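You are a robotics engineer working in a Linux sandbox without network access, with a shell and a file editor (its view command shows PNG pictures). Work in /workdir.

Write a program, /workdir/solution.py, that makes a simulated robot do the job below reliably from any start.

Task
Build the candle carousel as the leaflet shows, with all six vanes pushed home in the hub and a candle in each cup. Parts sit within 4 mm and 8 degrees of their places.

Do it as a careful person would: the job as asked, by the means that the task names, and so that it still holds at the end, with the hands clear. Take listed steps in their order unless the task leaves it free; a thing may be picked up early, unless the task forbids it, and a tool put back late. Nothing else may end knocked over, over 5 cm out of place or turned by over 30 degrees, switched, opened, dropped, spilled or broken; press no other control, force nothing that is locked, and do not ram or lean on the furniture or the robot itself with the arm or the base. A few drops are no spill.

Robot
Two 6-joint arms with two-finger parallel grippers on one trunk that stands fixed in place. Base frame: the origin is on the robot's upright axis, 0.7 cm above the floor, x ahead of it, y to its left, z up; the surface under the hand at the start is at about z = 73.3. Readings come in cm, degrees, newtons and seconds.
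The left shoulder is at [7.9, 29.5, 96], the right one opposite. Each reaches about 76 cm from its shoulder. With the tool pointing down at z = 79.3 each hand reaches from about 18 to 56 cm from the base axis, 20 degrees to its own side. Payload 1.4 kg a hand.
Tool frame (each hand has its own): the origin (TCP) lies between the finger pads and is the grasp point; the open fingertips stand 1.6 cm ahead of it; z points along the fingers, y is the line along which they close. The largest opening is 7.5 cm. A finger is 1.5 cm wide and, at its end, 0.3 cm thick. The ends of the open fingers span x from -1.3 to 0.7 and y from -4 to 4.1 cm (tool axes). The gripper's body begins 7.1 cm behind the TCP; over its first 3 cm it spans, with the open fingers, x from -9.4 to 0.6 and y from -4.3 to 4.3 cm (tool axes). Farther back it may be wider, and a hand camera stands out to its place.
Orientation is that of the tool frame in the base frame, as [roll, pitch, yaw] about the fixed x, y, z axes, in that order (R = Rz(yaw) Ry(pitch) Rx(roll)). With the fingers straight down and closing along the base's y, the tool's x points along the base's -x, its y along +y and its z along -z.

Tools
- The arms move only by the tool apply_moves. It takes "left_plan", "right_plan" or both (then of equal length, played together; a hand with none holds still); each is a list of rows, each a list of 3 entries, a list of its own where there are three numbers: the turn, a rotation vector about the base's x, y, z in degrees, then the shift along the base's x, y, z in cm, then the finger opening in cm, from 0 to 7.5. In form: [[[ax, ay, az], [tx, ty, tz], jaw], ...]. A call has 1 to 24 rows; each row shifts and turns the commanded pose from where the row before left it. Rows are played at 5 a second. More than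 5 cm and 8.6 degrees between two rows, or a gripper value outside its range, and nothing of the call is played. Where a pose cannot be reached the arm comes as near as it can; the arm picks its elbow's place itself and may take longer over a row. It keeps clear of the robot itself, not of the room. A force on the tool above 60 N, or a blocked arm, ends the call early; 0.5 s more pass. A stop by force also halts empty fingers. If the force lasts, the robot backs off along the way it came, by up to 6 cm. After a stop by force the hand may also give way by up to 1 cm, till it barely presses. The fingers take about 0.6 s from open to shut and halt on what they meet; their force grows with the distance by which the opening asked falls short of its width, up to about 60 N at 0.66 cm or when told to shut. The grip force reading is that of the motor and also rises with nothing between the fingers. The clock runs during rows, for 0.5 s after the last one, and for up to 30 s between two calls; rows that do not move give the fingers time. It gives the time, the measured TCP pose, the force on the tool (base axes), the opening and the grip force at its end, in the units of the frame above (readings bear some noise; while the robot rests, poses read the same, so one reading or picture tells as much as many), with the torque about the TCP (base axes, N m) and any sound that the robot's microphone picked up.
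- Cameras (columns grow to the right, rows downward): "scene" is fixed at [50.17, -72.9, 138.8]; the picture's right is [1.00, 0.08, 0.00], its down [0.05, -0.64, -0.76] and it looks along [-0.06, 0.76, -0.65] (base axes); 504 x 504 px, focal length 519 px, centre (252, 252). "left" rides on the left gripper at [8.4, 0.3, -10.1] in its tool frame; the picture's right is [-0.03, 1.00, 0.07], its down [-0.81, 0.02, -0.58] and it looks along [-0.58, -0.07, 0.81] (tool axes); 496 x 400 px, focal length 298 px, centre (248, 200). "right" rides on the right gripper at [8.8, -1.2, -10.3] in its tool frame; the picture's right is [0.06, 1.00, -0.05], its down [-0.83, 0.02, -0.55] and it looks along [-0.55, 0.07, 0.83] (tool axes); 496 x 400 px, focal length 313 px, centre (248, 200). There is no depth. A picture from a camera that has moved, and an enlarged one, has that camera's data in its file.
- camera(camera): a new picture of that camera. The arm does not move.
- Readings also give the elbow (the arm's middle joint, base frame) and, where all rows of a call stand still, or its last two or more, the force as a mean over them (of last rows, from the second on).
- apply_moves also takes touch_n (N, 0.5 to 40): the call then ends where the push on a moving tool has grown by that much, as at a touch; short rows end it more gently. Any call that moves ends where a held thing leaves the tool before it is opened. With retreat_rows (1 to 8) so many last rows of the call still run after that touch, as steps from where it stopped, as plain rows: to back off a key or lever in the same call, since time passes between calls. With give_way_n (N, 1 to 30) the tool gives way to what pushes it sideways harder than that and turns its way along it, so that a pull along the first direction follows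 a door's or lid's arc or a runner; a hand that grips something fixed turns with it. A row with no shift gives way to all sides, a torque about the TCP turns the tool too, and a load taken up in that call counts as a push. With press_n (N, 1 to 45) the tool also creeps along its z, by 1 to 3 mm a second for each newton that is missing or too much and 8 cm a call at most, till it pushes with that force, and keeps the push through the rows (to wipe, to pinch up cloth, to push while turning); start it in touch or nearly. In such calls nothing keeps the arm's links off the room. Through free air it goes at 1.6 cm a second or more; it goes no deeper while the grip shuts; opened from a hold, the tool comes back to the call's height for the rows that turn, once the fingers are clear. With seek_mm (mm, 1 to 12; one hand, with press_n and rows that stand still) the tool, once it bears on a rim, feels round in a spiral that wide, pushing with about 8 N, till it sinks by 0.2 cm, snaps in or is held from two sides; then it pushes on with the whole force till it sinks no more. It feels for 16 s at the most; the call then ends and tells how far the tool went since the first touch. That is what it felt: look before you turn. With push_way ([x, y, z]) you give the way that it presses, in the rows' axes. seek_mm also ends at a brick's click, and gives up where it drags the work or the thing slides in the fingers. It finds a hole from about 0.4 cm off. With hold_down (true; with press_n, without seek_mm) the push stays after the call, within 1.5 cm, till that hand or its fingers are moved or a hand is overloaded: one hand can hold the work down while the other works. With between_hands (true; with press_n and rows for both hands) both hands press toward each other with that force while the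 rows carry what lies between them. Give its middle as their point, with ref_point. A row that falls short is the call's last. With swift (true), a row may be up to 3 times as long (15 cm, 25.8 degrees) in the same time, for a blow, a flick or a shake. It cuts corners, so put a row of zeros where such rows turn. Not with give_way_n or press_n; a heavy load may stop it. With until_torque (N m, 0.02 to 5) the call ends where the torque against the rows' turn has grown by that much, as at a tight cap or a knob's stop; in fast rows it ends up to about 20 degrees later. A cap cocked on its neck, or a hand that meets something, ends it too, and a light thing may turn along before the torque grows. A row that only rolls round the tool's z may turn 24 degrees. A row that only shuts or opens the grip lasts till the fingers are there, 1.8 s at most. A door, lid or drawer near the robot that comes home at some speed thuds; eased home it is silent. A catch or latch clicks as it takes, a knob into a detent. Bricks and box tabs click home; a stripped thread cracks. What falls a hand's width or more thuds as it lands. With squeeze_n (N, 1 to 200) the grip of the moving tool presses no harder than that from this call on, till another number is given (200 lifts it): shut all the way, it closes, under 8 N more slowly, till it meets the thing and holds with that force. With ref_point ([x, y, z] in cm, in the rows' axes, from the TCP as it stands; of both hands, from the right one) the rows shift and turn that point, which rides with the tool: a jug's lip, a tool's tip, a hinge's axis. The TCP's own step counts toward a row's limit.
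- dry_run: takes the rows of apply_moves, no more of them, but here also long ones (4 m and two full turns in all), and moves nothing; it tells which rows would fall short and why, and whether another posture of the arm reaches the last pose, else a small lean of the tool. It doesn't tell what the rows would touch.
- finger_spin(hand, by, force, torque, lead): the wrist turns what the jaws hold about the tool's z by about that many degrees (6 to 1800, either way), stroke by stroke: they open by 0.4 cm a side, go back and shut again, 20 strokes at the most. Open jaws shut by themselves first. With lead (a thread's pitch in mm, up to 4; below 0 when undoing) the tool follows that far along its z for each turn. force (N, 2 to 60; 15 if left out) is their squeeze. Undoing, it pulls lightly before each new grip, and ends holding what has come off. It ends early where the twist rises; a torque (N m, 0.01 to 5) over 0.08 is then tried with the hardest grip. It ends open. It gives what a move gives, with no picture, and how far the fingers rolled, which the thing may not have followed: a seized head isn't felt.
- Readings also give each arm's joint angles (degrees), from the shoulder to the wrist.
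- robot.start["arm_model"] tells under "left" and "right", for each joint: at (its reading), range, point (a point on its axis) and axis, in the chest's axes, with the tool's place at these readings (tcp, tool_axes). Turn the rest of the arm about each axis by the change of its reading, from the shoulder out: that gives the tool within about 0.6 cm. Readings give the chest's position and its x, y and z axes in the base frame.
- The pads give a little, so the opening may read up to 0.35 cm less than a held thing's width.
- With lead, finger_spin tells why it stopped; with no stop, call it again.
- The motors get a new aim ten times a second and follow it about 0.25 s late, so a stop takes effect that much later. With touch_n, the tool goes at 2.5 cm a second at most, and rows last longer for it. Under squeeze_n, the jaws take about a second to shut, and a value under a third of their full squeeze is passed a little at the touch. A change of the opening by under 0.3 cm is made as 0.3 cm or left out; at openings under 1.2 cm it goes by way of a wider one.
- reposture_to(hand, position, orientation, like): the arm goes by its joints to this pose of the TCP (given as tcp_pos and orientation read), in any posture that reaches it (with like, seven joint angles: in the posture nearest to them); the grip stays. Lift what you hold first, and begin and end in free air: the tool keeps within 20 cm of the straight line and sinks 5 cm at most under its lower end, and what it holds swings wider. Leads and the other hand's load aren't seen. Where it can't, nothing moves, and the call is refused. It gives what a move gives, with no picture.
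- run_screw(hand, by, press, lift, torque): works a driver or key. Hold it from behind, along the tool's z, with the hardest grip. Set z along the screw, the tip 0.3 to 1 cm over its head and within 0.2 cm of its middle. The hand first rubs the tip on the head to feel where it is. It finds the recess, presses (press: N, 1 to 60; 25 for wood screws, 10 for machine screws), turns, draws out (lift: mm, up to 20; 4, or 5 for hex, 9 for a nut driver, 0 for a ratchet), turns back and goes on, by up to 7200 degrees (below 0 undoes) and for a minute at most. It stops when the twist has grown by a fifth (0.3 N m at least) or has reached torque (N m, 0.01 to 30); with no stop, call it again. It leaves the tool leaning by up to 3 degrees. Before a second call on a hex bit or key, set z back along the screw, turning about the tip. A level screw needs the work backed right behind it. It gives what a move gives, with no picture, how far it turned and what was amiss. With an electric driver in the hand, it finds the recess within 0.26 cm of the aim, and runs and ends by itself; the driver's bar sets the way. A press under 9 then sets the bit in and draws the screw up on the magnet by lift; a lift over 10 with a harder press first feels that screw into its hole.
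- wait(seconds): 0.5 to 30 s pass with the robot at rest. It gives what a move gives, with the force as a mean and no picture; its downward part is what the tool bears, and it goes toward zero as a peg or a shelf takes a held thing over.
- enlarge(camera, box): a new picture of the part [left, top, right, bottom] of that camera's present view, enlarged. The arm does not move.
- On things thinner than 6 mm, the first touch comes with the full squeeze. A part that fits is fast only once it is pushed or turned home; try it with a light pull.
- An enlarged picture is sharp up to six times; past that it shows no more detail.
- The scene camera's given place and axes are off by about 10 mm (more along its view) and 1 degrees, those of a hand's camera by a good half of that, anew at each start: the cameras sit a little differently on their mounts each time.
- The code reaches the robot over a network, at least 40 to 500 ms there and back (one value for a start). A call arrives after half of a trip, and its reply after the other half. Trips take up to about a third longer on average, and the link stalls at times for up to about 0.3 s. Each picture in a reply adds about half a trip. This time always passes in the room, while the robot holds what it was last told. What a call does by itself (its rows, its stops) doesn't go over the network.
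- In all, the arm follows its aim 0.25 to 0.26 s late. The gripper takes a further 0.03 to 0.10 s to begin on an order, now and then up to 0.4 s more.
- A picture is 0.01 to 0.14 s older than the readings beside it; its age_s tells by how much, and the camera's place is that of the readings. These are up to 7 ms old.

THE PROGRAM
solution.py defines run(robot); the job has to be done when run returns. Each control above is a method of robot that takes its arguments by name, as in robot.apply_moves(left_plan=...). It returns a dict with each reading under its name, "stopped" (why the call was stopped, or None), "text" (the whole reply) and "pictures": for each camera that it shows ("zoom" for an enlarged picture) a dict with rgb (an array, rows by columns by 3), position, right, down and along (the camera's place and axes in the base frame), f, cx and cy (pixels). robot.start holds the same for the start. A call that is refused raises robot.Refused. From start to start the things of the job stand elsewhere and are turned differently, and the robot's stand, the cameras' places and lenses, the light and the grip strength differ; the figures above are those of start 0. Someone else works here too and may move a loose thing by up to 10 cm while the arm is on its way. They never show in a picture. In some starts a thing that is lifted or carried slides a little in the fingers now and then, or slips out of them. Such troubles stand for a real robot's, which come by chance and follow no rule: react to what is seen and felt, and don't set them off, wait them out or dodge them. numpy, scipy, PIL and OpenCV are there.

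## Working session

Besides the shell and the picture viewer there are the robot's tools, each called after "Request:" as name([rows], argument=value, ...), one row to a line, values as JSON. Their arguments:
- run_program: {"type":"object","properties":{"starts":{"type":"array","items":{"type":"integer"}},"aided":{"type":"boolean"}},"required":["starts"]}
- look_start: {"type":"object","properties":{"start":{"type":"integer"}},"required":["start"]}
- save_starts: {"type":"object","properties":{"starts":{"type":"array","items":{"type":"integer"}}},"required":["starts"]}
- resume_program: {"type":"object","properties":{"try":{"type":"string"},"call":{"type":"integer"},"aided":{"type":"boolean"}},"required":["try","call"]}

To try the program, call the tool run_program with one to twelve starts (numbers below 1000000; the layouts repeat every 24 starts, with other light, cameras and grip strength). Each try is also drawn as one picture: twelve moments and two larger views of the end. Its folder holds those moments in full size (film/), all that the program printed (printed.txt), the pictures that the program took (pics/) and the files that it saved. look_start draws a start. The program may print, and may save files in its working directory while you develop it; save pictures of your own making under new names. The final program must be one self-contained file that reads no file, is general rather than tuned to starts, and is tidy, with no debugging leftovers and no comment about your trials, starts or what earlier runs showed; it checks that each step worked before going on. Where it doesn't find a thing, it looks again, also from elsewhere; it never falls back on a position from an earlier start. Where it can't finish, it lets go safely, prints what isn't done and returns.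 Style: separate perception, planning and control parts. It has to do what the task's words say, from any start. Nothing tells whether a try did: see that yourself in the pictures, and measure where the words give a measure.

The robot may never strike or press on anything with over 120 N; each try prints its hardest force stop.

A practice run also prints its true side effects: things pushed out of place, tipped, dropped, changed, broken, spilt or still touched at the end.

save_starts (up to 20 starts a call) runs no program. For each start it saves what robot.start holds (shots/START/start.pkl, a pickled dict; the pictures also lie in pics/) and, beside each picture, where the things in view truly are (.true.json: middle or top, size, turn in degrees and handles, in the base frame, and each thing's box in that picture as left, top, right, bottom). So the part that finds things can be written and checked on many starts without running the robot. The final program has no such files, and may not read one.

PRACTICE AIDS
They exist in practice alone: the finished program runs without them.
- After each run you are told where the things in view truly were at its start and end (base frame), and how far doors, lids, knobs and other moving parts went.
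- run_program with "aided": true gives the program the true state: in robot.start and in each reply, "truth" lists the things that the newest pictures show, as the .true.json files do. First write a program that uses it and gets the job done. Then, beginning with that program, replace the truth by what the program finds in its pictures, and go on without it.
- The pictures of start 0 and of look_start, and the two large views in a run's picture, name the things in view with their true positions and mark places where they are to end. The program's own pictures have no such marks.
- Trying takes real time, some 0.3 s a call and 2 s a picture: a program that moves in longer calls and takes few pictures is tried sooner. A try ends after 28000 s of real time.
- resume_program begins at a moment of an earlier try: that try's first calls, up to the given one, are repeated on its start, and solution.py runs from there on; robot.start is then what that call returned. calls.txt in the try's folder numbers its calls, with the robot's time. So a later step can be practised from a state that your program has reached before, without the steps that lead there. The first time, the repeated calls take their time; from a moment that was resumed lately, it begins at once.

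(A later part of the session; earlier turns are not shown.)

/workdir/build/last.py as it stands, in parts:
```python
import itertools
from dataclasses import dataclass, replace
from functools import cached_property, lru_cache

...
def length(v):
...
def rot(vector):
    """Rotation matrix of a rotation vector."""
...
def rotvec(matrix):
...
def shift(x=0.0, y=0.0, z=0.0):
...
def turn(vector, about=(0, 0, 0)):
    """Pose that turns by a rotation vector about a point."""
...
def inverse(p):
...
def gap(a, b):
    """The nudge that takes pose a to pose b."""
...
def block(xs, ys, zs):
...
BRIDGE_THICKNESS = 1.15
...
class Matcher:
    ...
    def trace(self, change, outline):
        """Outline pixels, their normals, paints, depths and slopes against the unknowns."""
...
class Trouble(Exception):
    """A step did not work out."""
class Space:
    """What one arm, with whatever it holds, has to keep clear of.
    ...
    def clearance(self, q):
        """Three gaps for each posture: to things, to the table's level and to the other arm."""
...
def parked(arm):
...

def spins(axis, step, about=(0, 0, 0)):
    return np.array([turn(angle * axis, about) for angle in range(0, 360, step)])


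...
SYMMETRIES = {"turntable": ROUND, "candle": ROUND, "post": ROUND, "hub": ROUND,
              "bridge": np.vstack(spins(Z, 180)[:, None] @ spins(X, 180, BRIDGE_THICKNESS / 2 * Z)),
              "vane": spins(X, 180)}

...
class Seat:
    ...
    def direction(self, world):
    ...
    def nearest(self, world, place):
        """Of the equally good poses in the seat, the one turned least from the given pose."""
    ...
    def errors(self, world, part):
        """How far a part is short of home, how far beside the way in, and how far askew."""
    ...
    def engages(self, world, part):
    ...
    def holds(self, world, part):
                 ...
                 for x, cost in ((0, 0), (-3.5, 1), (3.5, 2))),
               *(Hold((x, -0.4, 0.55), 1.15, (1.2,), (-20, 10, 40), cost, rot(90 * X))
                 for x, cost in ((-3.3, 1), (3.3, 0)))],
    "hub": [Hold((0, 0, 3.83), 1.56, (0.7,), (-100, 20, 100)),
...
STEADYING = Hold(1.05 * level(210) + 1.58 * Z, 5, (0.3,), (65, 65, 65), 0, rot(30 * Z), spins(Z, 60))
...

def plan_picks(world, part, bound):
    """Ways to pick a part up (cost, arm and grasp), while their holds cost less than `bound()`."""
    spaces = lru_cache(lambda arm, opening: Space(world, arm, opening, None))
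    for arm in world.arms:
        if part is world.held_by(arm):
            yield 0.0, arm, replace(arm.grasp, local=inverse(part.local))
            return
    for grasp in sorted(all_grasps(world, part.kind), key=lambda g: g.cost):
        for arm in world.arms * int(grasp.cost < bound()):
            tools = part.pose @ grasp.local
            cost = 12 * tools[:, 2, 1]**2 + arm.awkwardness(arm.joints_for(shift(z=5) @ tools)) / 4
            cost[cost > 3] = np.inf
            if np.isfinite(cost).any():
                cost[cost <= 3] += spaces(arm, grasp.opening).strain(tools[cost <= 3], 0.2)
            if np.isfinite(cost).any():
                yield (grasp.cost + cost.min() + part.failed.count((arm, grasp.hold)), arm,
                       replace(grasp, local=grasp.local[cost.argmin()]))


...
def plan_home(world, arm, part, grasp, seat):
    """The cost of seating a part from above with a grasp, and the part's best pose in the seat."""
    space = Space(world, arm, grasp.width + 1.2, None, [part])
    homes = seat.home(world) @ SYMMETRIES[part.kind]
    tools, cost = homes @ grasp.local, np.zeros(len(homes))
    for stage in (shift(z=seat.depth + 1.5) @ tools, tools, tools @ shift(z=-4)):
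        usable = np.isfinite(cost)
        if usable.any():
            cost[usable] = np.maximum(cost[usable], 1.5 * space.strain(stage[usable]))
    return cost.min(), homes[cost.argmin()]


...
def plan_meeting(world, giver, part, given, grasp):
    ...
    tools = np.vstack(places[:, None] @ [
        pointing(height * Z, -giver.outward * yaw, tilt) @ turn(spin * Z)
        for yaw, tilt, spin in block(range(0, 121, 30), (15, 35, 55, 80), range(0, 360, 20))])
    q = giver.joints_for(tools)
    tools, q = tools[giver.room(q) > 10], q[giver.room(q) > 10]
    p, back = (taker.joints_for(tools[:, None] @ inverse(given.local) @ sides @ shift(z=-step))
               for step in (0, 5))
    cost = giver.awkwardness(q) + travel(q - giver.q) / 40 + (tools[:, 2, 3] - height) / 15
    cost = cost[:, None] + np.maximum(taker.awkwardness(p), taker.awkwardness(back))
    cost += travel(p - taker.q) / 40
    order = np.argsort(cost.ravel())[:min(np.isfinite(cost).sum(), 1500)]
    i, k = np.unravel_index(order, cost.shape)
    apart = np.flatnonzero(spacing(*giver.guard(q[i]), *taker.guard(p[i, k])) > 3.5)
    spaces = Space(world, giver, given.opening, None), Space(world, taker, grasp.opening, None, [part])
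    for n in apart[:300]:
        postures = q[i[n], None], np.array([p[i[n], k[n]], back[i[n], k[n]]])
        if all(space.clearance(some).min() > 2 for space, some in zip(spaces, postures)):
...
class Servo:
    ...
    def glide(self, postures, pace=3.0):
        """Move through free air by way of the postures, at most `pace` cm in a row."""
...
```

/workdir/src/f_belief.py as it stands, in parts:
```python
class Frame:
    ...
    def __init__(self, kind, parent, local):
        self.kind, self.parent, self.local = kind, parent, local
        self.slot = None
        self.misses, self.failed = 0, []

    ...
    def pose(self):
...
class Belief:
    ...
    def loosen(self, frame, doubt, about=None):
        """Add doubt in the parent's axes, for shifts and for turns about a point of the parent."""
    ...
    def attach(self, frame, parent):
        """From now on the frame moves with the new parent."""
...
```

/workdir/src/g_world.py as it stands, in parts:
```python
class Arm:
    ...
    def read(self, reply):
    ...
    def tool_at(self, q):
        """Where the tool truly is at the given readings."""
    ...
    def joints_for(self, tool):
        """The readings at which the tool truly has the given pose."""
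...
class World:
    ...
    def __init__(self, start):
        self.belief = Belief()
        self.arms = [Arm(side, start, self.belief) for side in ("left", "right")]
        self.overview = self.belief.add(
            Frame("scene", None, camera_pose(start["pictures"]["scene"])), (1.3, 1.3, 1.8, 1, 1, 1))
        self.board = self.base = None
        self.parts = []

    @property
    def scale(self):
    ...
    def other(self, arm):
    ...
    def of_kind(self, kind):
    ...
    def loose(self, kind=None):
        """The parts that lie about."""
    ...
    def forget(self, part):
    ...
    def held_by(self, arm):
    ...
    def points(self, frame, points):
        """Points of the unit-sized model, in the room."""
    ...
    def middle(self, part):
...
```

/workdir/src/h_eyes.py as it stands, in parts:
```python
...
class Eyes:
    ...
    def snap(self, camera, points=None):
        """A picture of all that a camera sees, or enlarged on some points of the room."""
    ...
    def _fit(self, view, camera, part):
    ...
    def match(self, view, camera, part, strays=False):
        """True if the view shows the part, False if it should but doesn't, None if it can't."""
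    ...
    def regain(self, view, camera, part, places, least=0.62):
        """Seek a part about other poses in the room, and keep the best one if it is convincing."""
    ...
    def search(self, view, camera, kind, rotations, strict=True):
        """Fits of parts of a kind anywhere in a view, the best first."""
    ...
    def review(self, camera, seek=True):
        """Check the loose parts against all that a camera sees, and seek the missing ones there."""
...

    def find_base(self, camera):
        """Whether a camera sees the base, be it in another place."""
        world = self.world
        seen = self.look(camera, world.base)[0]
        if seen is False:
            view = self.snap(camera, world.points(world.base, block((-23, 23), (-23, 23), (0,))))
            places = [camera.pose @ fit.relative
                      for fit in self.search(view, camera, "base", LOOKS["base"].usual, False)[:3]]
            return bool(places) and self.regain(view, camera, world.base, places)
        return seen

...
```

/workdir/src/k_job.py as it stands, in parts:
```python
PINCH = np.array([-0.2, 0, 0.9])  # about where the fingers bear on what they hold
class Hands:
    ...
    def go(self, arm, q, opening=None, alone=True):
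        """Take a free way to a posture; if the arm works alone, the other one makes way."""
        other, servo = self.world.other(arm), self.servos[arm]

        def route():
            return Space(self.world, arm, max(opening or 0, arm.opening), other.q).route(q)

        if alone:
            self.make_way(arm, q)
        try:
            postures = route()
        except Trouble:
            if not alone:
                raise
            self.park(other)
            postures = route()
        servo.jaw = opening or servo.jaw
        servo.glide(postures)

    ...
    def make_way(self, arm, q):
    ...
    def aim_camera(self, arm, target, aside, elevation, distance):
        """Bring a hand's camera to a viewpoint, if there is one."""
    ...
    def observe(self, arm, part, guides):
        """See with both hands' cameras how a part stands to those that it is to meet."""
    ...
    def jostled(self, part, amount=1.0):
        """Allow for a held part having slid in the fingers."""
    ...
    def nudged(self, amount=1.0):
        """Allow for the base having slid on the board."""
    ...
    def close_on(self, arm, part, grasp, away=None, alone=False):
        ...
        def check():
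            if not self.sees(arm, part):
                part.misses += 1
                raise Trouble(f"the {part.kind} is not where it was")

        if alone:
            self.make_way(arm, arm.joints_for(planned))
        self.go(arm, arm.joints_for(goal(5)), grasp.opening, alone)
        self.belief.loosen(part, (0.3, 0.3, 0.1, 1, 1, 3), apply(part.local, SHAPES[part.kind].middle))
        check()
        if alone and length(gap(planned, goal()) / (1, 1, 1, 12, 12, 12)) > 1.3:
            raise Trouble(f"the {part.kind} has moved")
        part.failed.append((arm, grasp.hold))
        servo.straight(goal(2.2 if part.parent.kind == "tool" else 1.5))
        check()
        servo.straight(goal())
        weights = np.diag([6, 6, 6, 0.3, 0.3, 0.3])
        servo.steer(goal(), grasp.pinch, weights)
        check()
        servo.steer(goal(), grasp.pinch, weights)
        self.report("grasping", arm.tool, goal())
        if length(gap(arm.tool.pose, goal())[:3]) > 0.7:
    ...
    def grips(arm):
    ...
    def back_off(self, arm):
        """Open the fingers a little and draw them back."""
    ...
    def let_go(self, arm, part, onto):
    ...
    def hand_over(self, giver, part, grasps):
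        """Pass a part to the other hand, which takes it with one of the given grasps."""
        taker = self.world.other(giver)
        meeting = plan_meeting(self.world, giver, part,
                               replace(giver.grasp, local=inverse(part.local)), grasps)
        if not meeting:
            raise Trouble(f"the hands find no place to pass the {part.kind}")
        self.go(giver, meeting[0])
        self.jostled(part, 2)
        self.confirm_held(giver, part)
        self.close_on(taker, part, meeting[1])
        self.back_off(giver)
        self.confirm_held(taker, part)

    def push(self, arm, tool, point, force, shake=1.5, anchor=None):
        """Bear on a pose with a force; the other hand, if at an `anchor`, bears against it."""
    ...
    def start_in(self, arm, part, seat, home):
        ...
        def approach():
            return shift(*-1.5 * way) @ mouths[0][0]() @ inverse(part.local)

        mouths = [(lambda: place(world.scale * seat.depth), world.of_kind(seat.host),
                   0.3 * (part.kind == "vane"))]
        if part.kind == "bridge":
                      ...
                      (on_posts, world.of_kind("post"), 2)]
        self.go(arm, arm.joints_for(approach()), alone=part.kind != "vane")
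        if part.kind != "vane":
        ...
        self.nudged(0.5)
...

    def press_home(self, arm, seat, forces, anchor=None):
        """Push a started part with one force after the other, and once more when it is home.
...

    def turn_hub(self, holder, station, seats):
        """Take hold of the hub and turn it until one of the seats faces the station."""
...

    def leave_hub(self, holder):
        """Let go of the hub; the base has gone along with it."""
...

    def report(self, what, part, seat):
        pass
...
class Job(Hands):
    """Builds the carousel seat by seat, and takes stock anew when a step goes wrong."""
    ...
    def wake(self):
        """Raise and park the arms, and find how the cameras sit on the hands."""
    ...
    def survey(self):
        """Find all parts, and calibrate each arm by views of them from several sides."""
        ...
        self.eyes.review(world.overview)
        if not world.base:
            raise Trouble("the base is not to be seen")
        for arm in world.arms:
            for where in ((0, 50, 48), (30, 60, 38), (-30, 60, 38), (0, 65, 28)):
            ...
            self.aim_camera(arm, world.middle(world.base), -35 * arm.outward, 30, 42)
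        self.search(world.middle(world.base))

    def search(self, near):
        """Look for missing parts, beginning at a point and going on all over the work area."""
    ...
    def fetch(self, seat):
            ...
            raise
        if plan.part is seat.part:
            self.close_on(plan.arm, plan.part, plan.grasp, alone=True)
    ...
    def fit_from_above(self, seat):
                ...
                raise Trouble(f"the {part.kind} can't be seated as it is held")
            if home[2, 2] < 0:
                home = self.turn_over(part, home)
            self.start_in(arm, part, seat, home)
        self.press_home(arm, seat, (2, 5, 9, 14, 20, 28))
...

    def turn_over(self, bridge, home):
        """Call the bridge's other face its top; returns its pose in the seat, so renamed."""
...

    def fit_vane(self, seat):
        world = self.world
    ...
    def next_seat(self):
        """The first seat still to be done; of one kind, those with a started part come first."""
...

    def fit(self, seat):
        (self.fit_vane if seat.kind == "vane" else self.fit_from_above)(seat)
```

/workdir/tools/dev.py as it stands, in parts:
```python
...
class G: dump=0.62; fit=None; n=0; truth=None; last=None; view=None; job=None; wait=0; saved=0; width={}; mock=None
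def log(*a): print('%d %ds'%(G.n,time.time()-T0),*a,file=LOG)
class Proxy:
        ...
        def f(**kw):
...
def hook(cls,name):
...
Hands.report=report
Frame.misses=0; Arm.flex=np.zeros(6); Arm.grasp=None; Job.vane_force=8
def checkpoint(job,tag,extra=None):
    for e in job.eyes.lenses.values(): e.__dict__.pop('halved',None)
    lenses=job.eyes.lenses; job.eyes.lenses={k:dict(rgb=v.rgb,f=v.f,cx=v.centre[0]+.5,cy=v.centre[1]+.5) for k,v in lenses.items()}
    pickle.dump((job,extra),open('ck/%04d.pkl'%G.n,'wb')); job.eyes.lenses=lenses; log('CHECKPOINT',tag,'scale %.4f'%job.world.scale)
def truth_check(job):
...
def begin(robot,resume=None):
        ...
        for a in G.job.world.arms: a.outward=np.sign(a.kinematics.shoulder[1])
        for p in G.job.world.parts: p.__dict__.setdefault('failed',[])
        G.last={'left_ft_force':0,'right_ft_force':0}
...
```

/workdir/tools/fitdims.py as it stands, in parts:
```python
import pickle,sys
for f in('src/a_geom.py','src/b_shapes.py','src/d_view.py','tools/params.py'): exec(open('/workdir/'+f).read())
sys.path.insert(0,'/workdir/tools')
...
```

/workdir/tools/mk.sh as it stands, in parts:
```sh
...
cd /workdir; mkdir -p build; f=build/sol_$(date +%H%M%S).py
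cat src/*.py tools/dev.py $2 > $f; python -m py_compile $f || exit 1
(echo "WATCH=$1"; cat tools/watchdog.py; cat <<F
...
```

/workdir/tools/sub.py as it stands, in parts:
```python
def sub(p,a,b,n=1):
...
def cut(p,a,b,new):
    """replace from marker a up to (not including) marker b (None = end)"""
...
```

```bash
cd /workdir; cut -c1-190 runs/026_start5/log.txt | grep -v -E "glide|see " | cut -c1-170; grep " see " runs/026_start5/log.txt | awk '{printf "%s:%s.%s %s %s; ", $1,substr($4,1,1),substr($5,1,1),$7,$9}'; grep -i -E "click|sound" runs/026_start5/calls.txt | head
```

```text
286 2s  PLAN 10.2 right relay (9.05, 0, 0) 2.3s
286 2s  TAKE right vane [ 52.37 -36.4   77.  ] cost 0.0 tilt 21 yaw 88 [2.75 0.   0.  ] [-0.22  0.    0.84]
292 12s    steer 1 True 1.5->0.8 [-0.06 -0.   -0.12  0.51  0.42 -0.02]
294 13s    steer 1 True 1.1->1.3 [-0.08  0.05 -0.18  0.56  0.5  -0.01]
294 13s   * tool grasping [ 0.08 -0.05  0.19 -0.56 -0.5   0.01] base [-0.16 -0.09] F [-3.6, 2.4, -4.5] [0.2, 0.4, -0.2]
295 17s    grip 0 1.32 34.0
300 31s  TAKE left vane [ 33.98 -22.35  89.16] cost 0.0 tilt 50 yaw -150 [9.05 0.   0.  ] [-0.33  0.    0.56]
312 51s    steer 4 True 1.9->0.7 [-0.09 -0.06  0.01 -0.03  0.73 -0.56]
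317 57s    steer 3 True 1.2->0.7 [ 0.09 -0.01 -0.08 -0.52  0.63 -0.36]
317 57s   * tool grasping [-0.09  0.    0.08  0.51 -0.66  0.38] base [-0.13 -0.15] F [-0.5, 2.1, -0.2] [-1.4, 0.2, -0.5]
318 59s    grip 0 0.1 56.1
319 61s    grip 2.93 2.93 0.1
322 65s     regain scene base False from 0.63 
325 82s  TAKE right hub [44.36 -0.39 96.99] cost 0.0 tilt 65 yaw 15 [-0.91 -0.53  1.58] [-0.01  0.    1.4 ]
332 101s    steer 1 True 3.3->0.7 [-0.06 -0.03 -0.09 -0.23  0.62  0.32]
333 101s    steer 0 True 0.8->0.8 [-0.05 -0.08 -0.09 -0.25  0.62  0.28]
333 101s   * tool grasping [ 0.04  0.08  0.08  0.25 -0.62 -0.28] base [-0.07 -0.16] F [1.0, 1.3, 0.2] [-0.1, -0.1, 0.0]
334 105s    grip 0 5.04 56.1
336 118s   * hub swung 45.4615872629297 [ 0.02  0.1   0.02 -0.03 -0.09  0.17] base [-0.07 -0.16] F [2.1, 1.0, -0.9] [0.4, 1.1, -0.2]
340 131s    steer 0 True 0.7->0.7 [-0.08 -0.22  0.02  0.    0.12 -0.23]
351 162s    steer 9 True 9.2->1.5 [-0.55 -0.78 -0.08 -0.11  0.03 -1.16]
352 166s   * vane at 0.25 [ 0.17  0.29  0.12  0.11 -0.21  0.33] base [-0.07 -0.16] F [-0.8, 0.2, -0.1] [1.8, -0.2, -0.5]
360 187s    steer 6 True 2.4->0.4 [-0.25 -0.36 -0.02 -0.11 -0.47 -0.47]
361 192s   * vane at -0.4 [-0.19 -0.28  0.06  0.11  0.08 -0.47] base [-0.07 -0.16] F [-0.9, 0.4, -1.8] [0.1, 0.8, -0.2]
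364 202s   * vane pushed 8 [0.92 0.02 1.6 ] [ 0.03  0.92 -0.    0.17 -0.1   1.59] base [-0.07 -0.16] F [-2.0, 11.0, -0.2] [0.9, -7.7, 0.8]
367 212s   * vane pushed 14 [0.58 0.03 0.6 ] [ 0.03  0.57 -0.   -0.16 -0.39  0.44] base [-0.07 -0.16] F [-1.2, 15.4, -0.3] [-0.1, -14.2, 0.7]
370 222s   * vane pushed 20 [-0.04  0.02  0.5 ] [ 0.01 -0.04 -0.01 -0.01 -0.49  0.1 ] base [-0.07 -0.16] F [-0.7, 20.4, 0.0] [-0.8, -19.8, 1.1]
373 232s   * vane pushed 26 [-0.04  0.02  0.39] [ 0.02 -0.04 -0.01  0.   -0.39  0.03] base [-0.07 -0.16] F [0.5, 24.7, -2.0] [-1.4, -25.5, 2.2]
375 243s    grip 1.72 1.69 0.0
377 252s    grip 6.71 6.73 0.1
380 255s   * vane released [-0.1   0.1   1.51] [ 0.1  -0.1  -0.01 -0.43 -0.93  1.11] base [-0.27 -0.04] F [1.2, 0.4, 0.5] [-1.0, -0.5, -0.9]
380 255s CHECKPOINT vane scale 1.0222
380 257s  PLAN 12.9 right relay (9.05, 0, 0) 2.3s
380 257s  TAKE right vane [ 29.5  -17.47  76.31] cost 2.8 tilt 3 yaw -265 [2.75 0.   0.  ] [0.03 0.   1.49]
385 266s    steer 0 True 0.8->0.8 [-0.09  0.01  0.09 -0.06  0.11  0.13]
386 266s    steer 0 True 0.6->0.6 [-0.08  0.06  0.04 -0.09  0.18  0.16]
386 266s   * tool grasping [ 0.07 -0.06 -0.04  0.09 -0.18 -0.16] base [-0.27 -0.04] F [1.9, 0.9, -0.6] [-0.1, -0.6, 0.0]
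387 269s    grip 0 1.04 33.3
389 273s     regain right vane False from 0.79 
392 283s  TAKE left vane [33.6  -9.96 88.95] cost 0.0 tilt 60 yaw -101 [9.05 0.   0.  ] [-0.33  0.    0.56]
403 308s    steer 3 True 1.8->0.8 [ 0.03 -0.02 -0.12 -0.44  0.68 -0.21]
406 311s    steer 1 True 1.3->0.7 [ 0.09 -0.03 -0.06 -0.61  0.19  0.45]
406 311s   * tool grasping [-0.09  0.03  0.07  0.61 -0.2  -0.45] base [-0.26 -0.05] F [-1.5, 1.9, 0.5] [-1.4, -0.7, -0.7]
407 312s    grip 0 0.11 56.2
408 314s    grip 2.88 2.88 0.0
413 331s  TAKE right hub [44.27 -0.02 97.07] cost 0.0 tilt 65 yaw -0 [-0.91 -0.53  1.58] [-0.01  0.    1.4 ]
420 349s    steer 1 True 2.0->0.7 [ 0.07 -0.05 -0.07 -0.21  0.36  0.25]
421 350s    steer 0 True 0.7->0.7 [-0.01  0.11 -0.02 -0.15  0.69  0.34]
421 350s   * tool grasping [ 0.01 -0.1   0.01  0.15 -0.69 -0.34] base [-0.07 -0.16] F [1.5, -0.1, -1.3] [0.2, -0.5, -1.1]
422 354s    grip 0 5.04 55.4
424 373s   * hub swung 60.19676663321417 [-0.09  0.23 -0.03  0.03 -0.03  0.04] base [-0.07 -0.16] F [1.7, 0.3, 0.3] [-0.6, -0.2, -0.5]
428 391s    steer 0 True 1.0->1.0 [-0.21 -0.19 -0.06  0.11  0.41  0.03]
433 408s    steer 3 True 7.6->0.7 [-0.67 -1.04 -0.02 -0.24  0.38 -0.94]
434 416s   * vane at 0.25 [ 0.25  0.39  0.04  0.25 -0.58  0.02] base [-0.07 -0.16] F [-0.7, -0.8, -1.4] [0.5, -0.4, 0.1]
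436 418s    steer 0 True 1.0->1.0 [-0.19 -0.31 -0.05 -0.23  0.38  0.09]
437 425s   * vane at -0.4 [-0.19 -0.25  0.07  0.23 -0.58 -0.9 ] base [-0.07 -0.16] F [0.3, 0.4, 0.0] [0.1, -0.6, 0.1]
440 437s   * vane shaken [-0.08 -0.17 -0.04  0.18 -0.47  0.37] base [-0.07 -0.16] F [0.0, 0.7, -1.1] [-1.7, -0.2, -0.3]
443 449s   * vane pushed 8 [0.89 0.08 0.71] [ 0.08  0.89 -0.04  0.35 -0.02  0.62] base [-0.07 -0.16] F [-1.2, 11.2, -0.6] [1.1, -10.3, 1.6]
446 460s   * vane pushed 14 [0.9  0.07 1.14] [ 0.08  0.9  -0.03  0.08 -0.04  1.13] base [-0.07 -0.16] F [-0.7, 17.6, -0.2] [0.0, -16.2, 0.5]
449 471s   * vane pushed 20 [0.71 0.08 0.99] [ 0.09  0.7  -0.02 -0.23  0.65  0.71] base [-0.07 -0.16] F [-0.6, 21.4, -1.7] [0.5, -20.4, 0.7]
452 482s   * vane pushed 26 [-0.03  0.08  0.95] [ 0.07 -0.03 -0.03 -0.09 -0.64  0.7 ] base [-0.07 -0.16] F [0.1, 23.8, -1.6] [-1.0, -25.7, 1.9]
455 493s   * vane pushed 32 [-0.06  0.1   0.56] [ 0.09 -0.06 -0.05  0.04 -0.56  0.01] base [-0.07 -0.16] F [0.3, 30.1, -2.5] [-1.4, -31.4, 2.9]
457 507s    grip 1.72 1.69 0.1
459 518s    grip 6.71 6.73 0.1
462 521s   * vane released [-0.12  0.14  2.79] [ 0.12 -0.12 -0.06 -0.7  -2.66  0.48] base [-0.19 -0.21] F [0.0, -0.4, 0.5] [-1.4, 0.8, 0.0]
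462 521s CHECKPOINT vane scale 1.0217
462 521s END cpu 15 wait 507
288:r.v q0.83 s10; 290:r.v q0.85 s21; 293:r.v q0.88 s2; 297:r.v q0.86 s1; 300:r.v q0.84 s0; 303:r.v q0.84 s0; 304:l.t q0.82 s13; 304:l.v q0.70 s13; 306:r.v q0.81 s3; 307:l.t q0.87 s2; 307:l.v q0.66 s12; 313:r.v q0.87 s3; 313:r.t q0.81 s6; 314:l.t q0.85 s2; 314:l.v q0.69 s4; 321:l.v q0.85 s2; 322:s.b q0.64 s1; 328:r.h q0.94 s3; 330:r.h q0.84 s7; 333:r.h q0.83 s1; 335:r.h q0.82 s0; 338:l.h q0.87 s10; 338:l.v q0.89 s0; 339:r.h q0.81 s0; 339:r.v q0.99 s9; 341:l.h q0.88 s8; 341:l.v q0.88 s2; 342:r.h q0.84 s1; 342:r.v q0.98 s9; 353:l.h q0.89 s4; 353:l.v q0.89 s2; 354:r.h q0.83 s1; 354:r.v q1.00 s6; 363:l.h q0.91 s2; 363:l.v q0.89 s0; 364:r.h q0.82 s3; 364:r.v q0.98 s9; 366:l.h q0.89 s1; 366:l.v q0.86 s1; 367:r.h q0.80 s1; 367:r.v q0.98 s8; 369:l.h q0.89 s1; 369:l.v q0.85 s0; 370:r.h q0.78 s2; 370:r.v q1.00 s6; 372:l.h q0.89 s1; 372:l.v q0.86 s0; 373:r.h q0.79 s2; 373:r.v q0.98 s7; 379:l.h q0.79 s3; 379:l.v q0.86 s2; 380:r.h q0.93 s1; 380:r.v q0.97 s22; 382:r.v q0.89 s3; 384:r.v q0.90 s1; 386:r.v q0.91 s3; 389:r.v q0.90 s29; 392:r.v q0.92 s1; 395:r.v q0.93 s0; 396:l.t q0.79 s6; 396:l.v q0.85 s20; 398:r.v q0.92 s1; 398:r.t q0.44 s1; 399:l.t q0.86 s6; 399:l.v q0.75 s15; 404:r.v q0.85 s1; 404:r.t q0.58 s5; 405:l.t q0.79 s3; 405:l.v q0.73 s18; 410:l.v q0.81 s0; 411:s.b q0.82 s2; 416:r.h q0.95 s2; 418:r.h q0.90 s11; 421:r.h q0.83 s17; 423:r.h q0.81 s1; 426:l.h q0.80 s4; 426:l.v q0.89 s1; 427:r.h q0.83 s1; 427:r.v q1.00 s5; 429:l.h q0.89 s4; 429:l.v q0.92 s1; 430:r.h q0.82 s1; 430:r.v q0.92 s3; 435:l.h q0.89 s3; 435:l.v q0.87 s1; 436:r.h q0.82 s1; 436:r.v q0.95 s1; 439:l.h q0.88 s3; 439:l.v q0.90 s0; 440:r.h q0.83 s0; 440:r.v q0.96 s3; 442:l.h q0.88 s3; 442:l.v q0.89 s0; 443:r.h q0.81 s3; 443:r.v q0.98 s7; 445:l.h q0.88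 s0; 445:l.v q0.88 s0; 446:r.h q0.82 s1; 446:r.v q0.92 s6; 448:l.h q0.89 s0; 448:l.v q0.90 s0; 449:r.h q0.82 s0; 449:r.v q0.99 s8; 451:l.h q0.86 s0; 451:l.v q0.88 s0; 452:r.h q0.82 s0; 452:r.v q0.94 s6; 454:l.h q0.88 s0; 454:l.v q0.86 s0; 455:r.h q0.82 s0; 455:r.v q1.00 s7; 461:l.h q0.76 s6; 461:l.v q0.87 s4; 462:r.h q0.96 s1; 462:r.v q0.70 s6; 
```

```bash
cd /workdir; cd runs/026_start5/o; python ../../../tools/mont.py /tmp/m.png 3 1 0398_right.jpg 0421_right.jpg 0439_left.jpg 0440_right.jpg 0461_left.jpg 0462_right.jpg; cd /workdir
```

```text
(no output)
```

View /tmp/m.png

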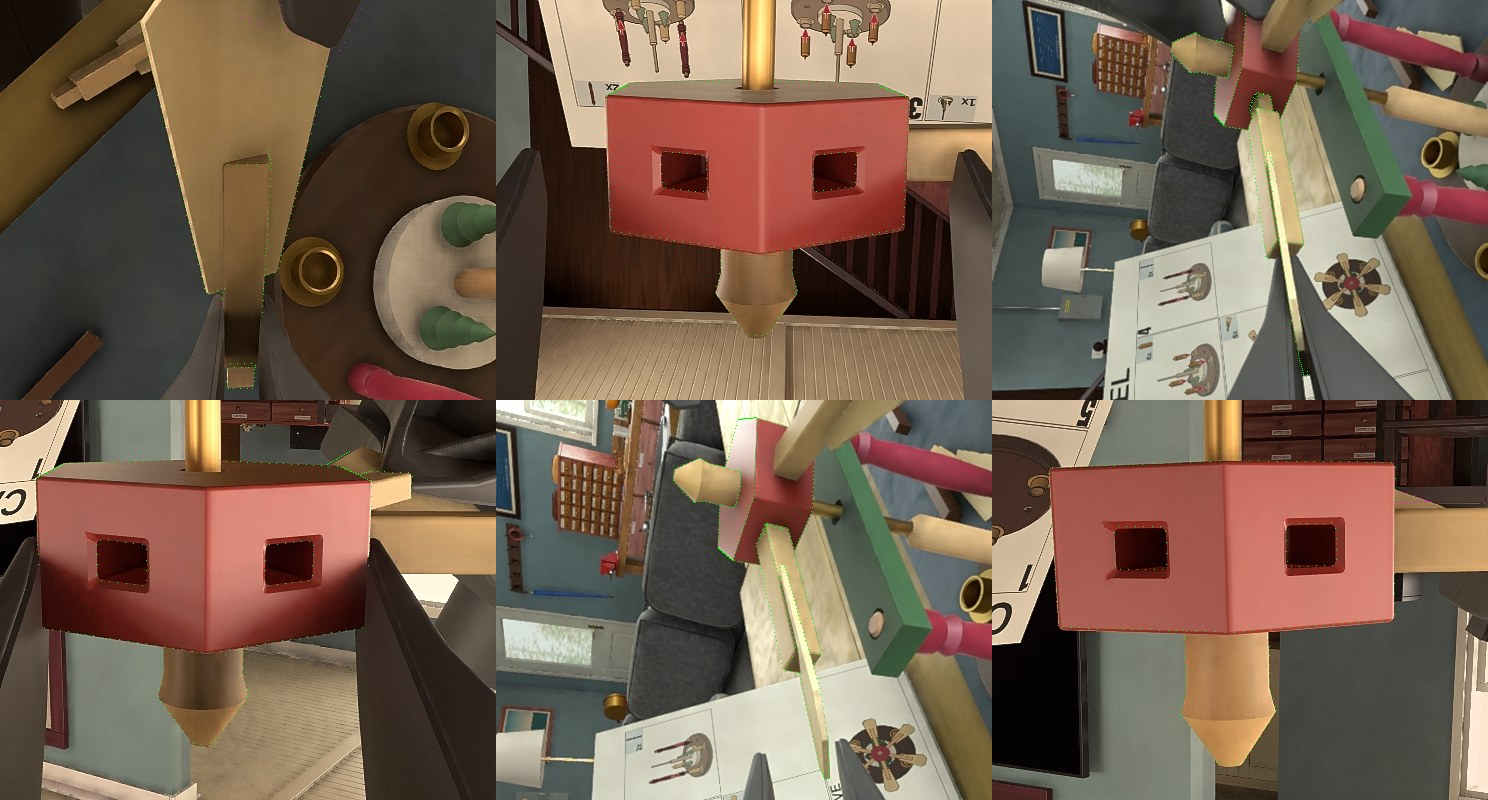

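```bash
cd /workdir; cat > /tmp/ed.py <<'E'
exec(open('/workdir/tools/sub.py').read())
sub('src/i_tasks.py','''              "bridge": np.vstack(spins(Z, 180)[:, None] @ spins(X, 180, BRIDGE_THICKNESS / 2 * Z)),
              "vane": spins(X, 180)}''','''              "bridge": spins(Z, 180), "vane": spins(X, 180)}''')
sub('src/i_tasks.py','''def spins(axis, step, about=(0, 0, 0)):
    return np.array([turn(angle * axis, about)''','''def spins(axis, step):
    return np.array([turn(angle * axis)''')
sub('src/i_tasks.py','''(-20, 10, 40), cost, rot(90 * X))
                 for x, cost in ((-3.3, 1), (3.3, 0)))],''','''(-20, 10, 40), 0, rot(90 * X) @ rot(yaw * Z))
                 for x in (-3.3, 3.3) for yaw in (0, 180))],''')
sub('src/i_tasks.py','''                yield (grasp.cost + cost.min() + part.failed.count((arm, grasp.hold)), arm,
                       replace(grasp, local=grasp.local[cost.argmin()]))
''','''                cost += staleness(world, tools)
                yield grasp.cost + cost.min(), arm, replace(grasp, local=grasp.local[cost.argmin()])
''')
sub('src/i_tasks.py','''def plan_picks(''','''def staleness(world, tools):
    """A cost for tool poses like those that were already tried in vain for the present step."""
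    cost = np.zeros(len(tools))
    for tried in world.tried:
        change = inverse(tried) @ tools
        cost += 2 * np.exp(-(length(change[:, :3, 3]) / 4)**2 - (length(rotvec(change)) / 25)**2)
    return cost


def plan_picks(''')
sub('src/i_tasks.py','''    return cost.min(), homes[cost.argmin()]''','''    return cost.min(), homes[(cost + staleness(world, tools)).argmin()]''')
sub('src/i_tasks.py','''    cost = cost[:, None] + np.maximum''','''    cost = (cost + staleness(world, tools))[:, None] + np.maximum''')
sub('src/f_belief.py','self.misses, self.failed = 0, []','self.astray = False')
sub('src/g_world.py','''        self.parts = []
''','''        self.parts = []
        self.tried = []
''')
sub('src/k_job.py','''        part.failed.append((arm, grasp.hold))
''','')
sub('src/k_job.py','''        if alone:
            self.make_way(arm, arm.joints_for(planned))
''','''        self.world.tried.append(planned)
        if alone:
            self.make_way(arm, arm.joints_for(planned))
''')
sub('src/k_job.py','part.misses += 1','part.astray = True',0)
sub('src/k_job.py','''        self.go(giver, meeting[0])
''','''        self.world.tried.append(giver.tool_at(meeting[0]))
        self.go(giver, meeting[0])
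''')
sub('src/k_job.py','''        self.go(arm, arm.joints_for(approach()), alone''','''        world.tried.append(home @ inverse(part.local))
        self.go(arm, arm.joints_for(approach()), alone''')
sub('src/k_job.py','''            if home[2, 2] < 0:
                home = self.turn_over(part, home)
''','')
cut('src/k_job.py','    def turn_over','    def fit_vane','')
cut('src/k_job.py','    def press_home','    def turn_hub','''    def press(self, arm, seat, force, anchor):
        """Push a started part toward its home, and return its errors as then seen."""
        world, part = self.world, seat.part
        self.push(arm, seat.nearest(world, part.pose) @ inverse(part.local), part.local[:3, 3],
                  force * seat.direction(world), anchor=anchor)
        self.jostled(part)
        if anchor is None:
            self.nudged()
        else:
            self.jostled(world.held_by(world.other(arm)), 0.5)
        self.belief.loosen(arm.tool, force / 40 * np.array([0.3, 0.3, 0.3, 1, 1, 1]))
        self.observe(arm, part, world.of_kind(seat.host))
        self.report(f"pushed {force} {seat.errors(world, part)}", part, seat.nearest(world, part.pose))
        return seat.errors(world, part)

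    def press_home(self, arm, seat, forces, anchor=None):
        """Press with one force after the other, and once more when the part is home. Returns the
        greatest force that was too little."""
        too_little, arrived = 0, False
        try:
            for force in forces:
                short, aside, askew = self.press(arm, seat, force, anchor)
                if aside > 0.5 or askew > 12 or (arrived and short < 0.2):
                    break
                arrived = short < 0.2
                too_little = too_little if arrived else force
        finally:
            drift = pose() if anchor is None else anchor @ inverse(self.world.other(arm).tool.pose)
            self.push(arm, drift @ arm.tool.pose, PINCH, np.zeros(3), 0, anchor)
        return too_little

''')
sub('src/h_eyes.py','''    def find_base(self, camera):''','''    def find_in_hand(self, arm, part):
        """Whether a hand's camera sees the part in the fingers, be it swung round in them."""
        places = [arm.tool.pose @ turn(angle * Y, arm.grasp.pinch) @ part.local
                  for angle in range(-90, 91, 15)]
        places += [part.pose @ shift(*step) for step in 1.8 * np.vstack([np.eye(3), -np.eye(3)])]
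        return self.regain(self.snap(arm.camera), arm.camera, part, places)

    def find_turns(self, view, camera):
        """Find how far the turntable and the hub with its vanes have turned in the carousel."""
        world = self.world
        for kind, period in (("turntable", 120), ("hub", 60)):
            for part in [part for part in world.of_kind(kind) if part.parent in world.parts]:
                self.regain(view, camera, part,
                            [part.pose @ turn(angle * Z) for angle in range(-period // 2, period // 2, 10)])
        vanes = [vane for vane in world.of_kind("vane") if vane.parent.kind == "hub"]
        if vanes:
            hub = vanes[0].parent

            def merit(local):
                hub.local = local
                fits = [self._fit(view, camera, vane) for vane in vanes]
                return sum(fit.merit if fit else 0.5 for fit in fits)

            hub.local = max([hub.local @ turn(angle * Z) for angle in range(0, 360, 60)], key=merit)

    def find_base(self, camera):''')
sub('src/k_job.py','''        if not world.base:
            raise Trouble("the base is not to be seen")
''','''        for arm, pan in itertools.product(world.arms, (-30, -5, -55)):
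            if not world.base:
                self.servos[arm].glide([np.r_[pan * arm.outward, parked(arm)[1:]]])
                self.eyes.review(arm.camera)
                self.servos[arm].glide([parked(arm)])
        if not world.base:
            raise Trouble("the base is not to be seen")
''')
sub('src/k_job.py','''        self.search(world.middle(world.base))

''','''        self.search(world.middle(world.base))

''')
sub('src/k_job.py','''        if plan.part is seat.part:''','''        if plan.part is seat.part:''')
cut('src/k_job.py','    def fit(self, seat)',None,'''    def trace(self, arm, part):
        """See where a part is that has left a hand, be it in a seat."""
        world = self.world
        seats = [seat for seat in self.seats if seat.kind == part.kind and seat.part in (None, part)
                 and length(seat.errors(world, part)[:2]) < 7]
        self.belief.attach(part, world.board)
        places = [part.pose] + [seat.nearest(world, part.pose) for seat in seats]
        part.astray = not self.eyes.regain(self.eyes.snap(arm.camera), arm.camera, part, places)
        for seat in seats:
            seat.part = part if not part.astray and seat.engages(world, part) else None
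            if seat.part:
                self.belief.attach(part, world.of_kind(seat.host)[0])
                seat.done = seat.holds(world, part)

    def free_hands(self):
        """Let go of all but a part that is being carried and is surely still held."""
        world = self.world
        for arm in sorted(world.arms, key=lambda arm: arm.grasp is not None and arm.grasp.hold is STEADYING):
            part = world.held_by(arm)
            if not part:
                if self.servos[arm].jaw == 0 or Space(world, arm, arm.opening, None).clearance(
                        arm.q[None])[0, 0] < 1.5:
                    self.back_off(arm)
            elif arm.grasp.hold is STEADYING:
                self.leave_hub(arm)
            elif any(part is seat.part for seat in self.seats) or not (
                    self.grips(arm) and self.eyes.find_in_hand(arm, part)):
                self.let_go(arm, part, world.board)
                self.trace(arm, part)
        for seat in self.seats:
            if seat.part and not seat.done:
                self.trace(min(world.arms, key=lambda arm: length(gap(arm.tool.pose, seat.part.pose)[:3])),
                           seat.part)

    def take_stock(self, thorough):
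        """Find again what has moved or got lost."""
        world = self.world
        self.free_hands()
        near = world.middle(world.base)
        for part in world.loose():
            if part.astray:
                near = world.middle(part)
                world.forget(part)
        hub_astray = any(part.astray for part in world.of_kind("hub"))
        if not self.eyes.find_base(world.overview) or thorough or hub_astray:
            self.inspect()
        for part in world.parts:
            part.astray = False
        self.search(near)

    def inspect(self):
        """Look the carousel over from both sides, and note which parts aren't home after all."""
        world, seats, sightings = self.world, [seat for seat in self.seats if seat.done], []
        self.nudged()
        for seat in seats:
            self.belief.loosen(seat.part, (0.1, 0.1, 0.15, 1, 1, 1))
        for arm in world.arms:
            if not world.held_by(arm) and self.aim_camera(arm, world.points(world.base, 10 * Z),
                                                          -25 * arm.outward, 35, 40):
                self.eyes.find_base(arm.camera)
                view = self.eyes.snap(arm.camera, world.points(world.base, block((-9, 9), (-9, 9), (0, 21))))
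                self.eyes.find_turns(view, arm.camera)
                sightings.append([self.eyes.match(view, arm.camera, seat.part) for seat in seats])
        for seat, seen in zip(seats, zip(*sightings)):
            self.report(f"inspected {seen} {seat.errors(world, seat.part)}", seat.part, seat.part.pose)
            seat.done = seat.holds(world, seat.part)
        for seat, seen in zip(seats, zip(*sightings)):
            if seen.count(False) == 2 and seat.part in world.parts:
                world.forget(seat.part)
            if seat.part not in world.parts:
                seat.part, seat.done = None, False

    def step(self):
        """Do the next thing that is to be done; False if all is done and has been checked."""
        seat = self.next_seat()
        if seat is None:
            self.inspect()
            return self.next_seat() is not None
        (self.fit_vane if seat.kind == "vane" else self.fit_from_above)(seat)
        self.world.tried.clear()
        return True

    def build(self):
        setbacks = 0
        for _ in range(4 * len(self.seats)):
            try:
                if setbacks:
                    self.take_stock(thorough=setbacks % 3 == 0)
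                if not self.step():
                    return
                setbacks = 0
            except Trouble as trouble:
                setbacks += 1
                print(f"Setback: {trouble}.")
                if setbacks > 7:
                    return

    def withdraw(self):
        """Let go of everything and take the hands well clear."""
        for action in (self.free_hands, self.empty_hands,
                       *(partial(self.park, arm) for arm in self.world.arms * 2)):
            with suppress(Trouble):
                action()


def run(robot):
    job = Job(robot)
    try:
        job.wake()
        job.survey()
    except Trouble as trouble:
        print(f"Setback: {trouble}.")
    if job.world.base:
        job.build()
        job.withdraw()
    undone = [seat.kind for seat in job.seats if not seat.done]
    print("Not in place: " + ", ".join(undone) + "." if undone else "The carousel is built.")


''')
sub('src/a_geom.py','from dataclasses','from contextlib import suppress\nfrom dataclasses')
sub('src/a_geom.py','cached_property, lru_cache','cached_property, lru_cache, partial')
sub('tools/dev.py','Frame.misses=0;','Frame.astray=False;')
sub('tools/dev.py',"for p in G.job.world.parts: p.__dict__.setdefault('failed',[])","G.job.world.__dict__.setdefault('tried',[])")
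sub('tools/dev.py','def report(s','''@hook(Job,'step')
def _(old,s):
    seat=s.next_seat(); checkpoint(s,'before '+(seat.kind if seat else 'end'))
    try: return old(s)
    except Trouble as t: log('TROUBLE',t,[f.name for f in traceback.extract_tb(t.__traceback__) if f.name!='_']); raise
@hook(Job,'take_stock')
def _(old,s,thorough):
    checkpoint(s,'stock')
    try: return old(s,thorough)
    except Trouble as t: log('TROUBLE',t,[f.name for f in traceback.extract_tb(t.__traceback__) if f.name!='_']); raise
def whole(robot,resume=None,stock=False):
    j=begin(robot,resume)
    if not resume: j.wake(); j.survey(); truth_check(j)
    if stock: j.take_stock(False)
    j.build(); j.withdraw(); u=[s.kind for s in j.seats if not s.done]; log('RESULT',u or 'built'); print(u or 'built')
def report(s''')
sub('tools/dev.py',"def checkpoint(job,tag,extra=None):\n","def checkpoint(job,tag,extra=None):\n    if G.mock: return log('CHECKPOINT',tag)\n")
E
python /tmp/ed.py; cat > /tmp/exp.py <<'E'
def experiment(robot):
    j=begin(robot,('026_start5',462))
    for s in j.seats[:9]: s.done=s.kind!='candle'; s.part=j.world.of_kind(s.kind)[0] if s.done else None
    j.seats[5].part,j.seats[6].part=sorted(j.world.of_kind('post'),key=lambda p:-p.local[0,3]); del j.seats[1:5]
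    j.take_stock(True); j.build(); j.withdraw()
E
tools/mk.sh 1500 /tmp/exp.py; time timeout 200 python tools/mock.py /workdir/build/last.py 2>&1 | tail -8; cut -c1-150 /tmp/mock/log.txt | grep -E "PLAN|TAKE|TROUB|CHECK"
```

```text
                                  ~~~~~~~~~~~~^^^^^^^^^^^^^
  File "/workdir/build/last.py", line 575, in visible
    keep = np.flatnonzero(self.view.shows(self.view.pixels(points)) & (points[:, 2] > 2))
                          ^^^^^^^^^^^^^^^
AttributeError: 'int' object has no attribute 'shows'

rows 46 pics 3
462 0s CHECKPOINT stock
real	0m1.163s
user	0m1.044s
sys	0m0.173s
```

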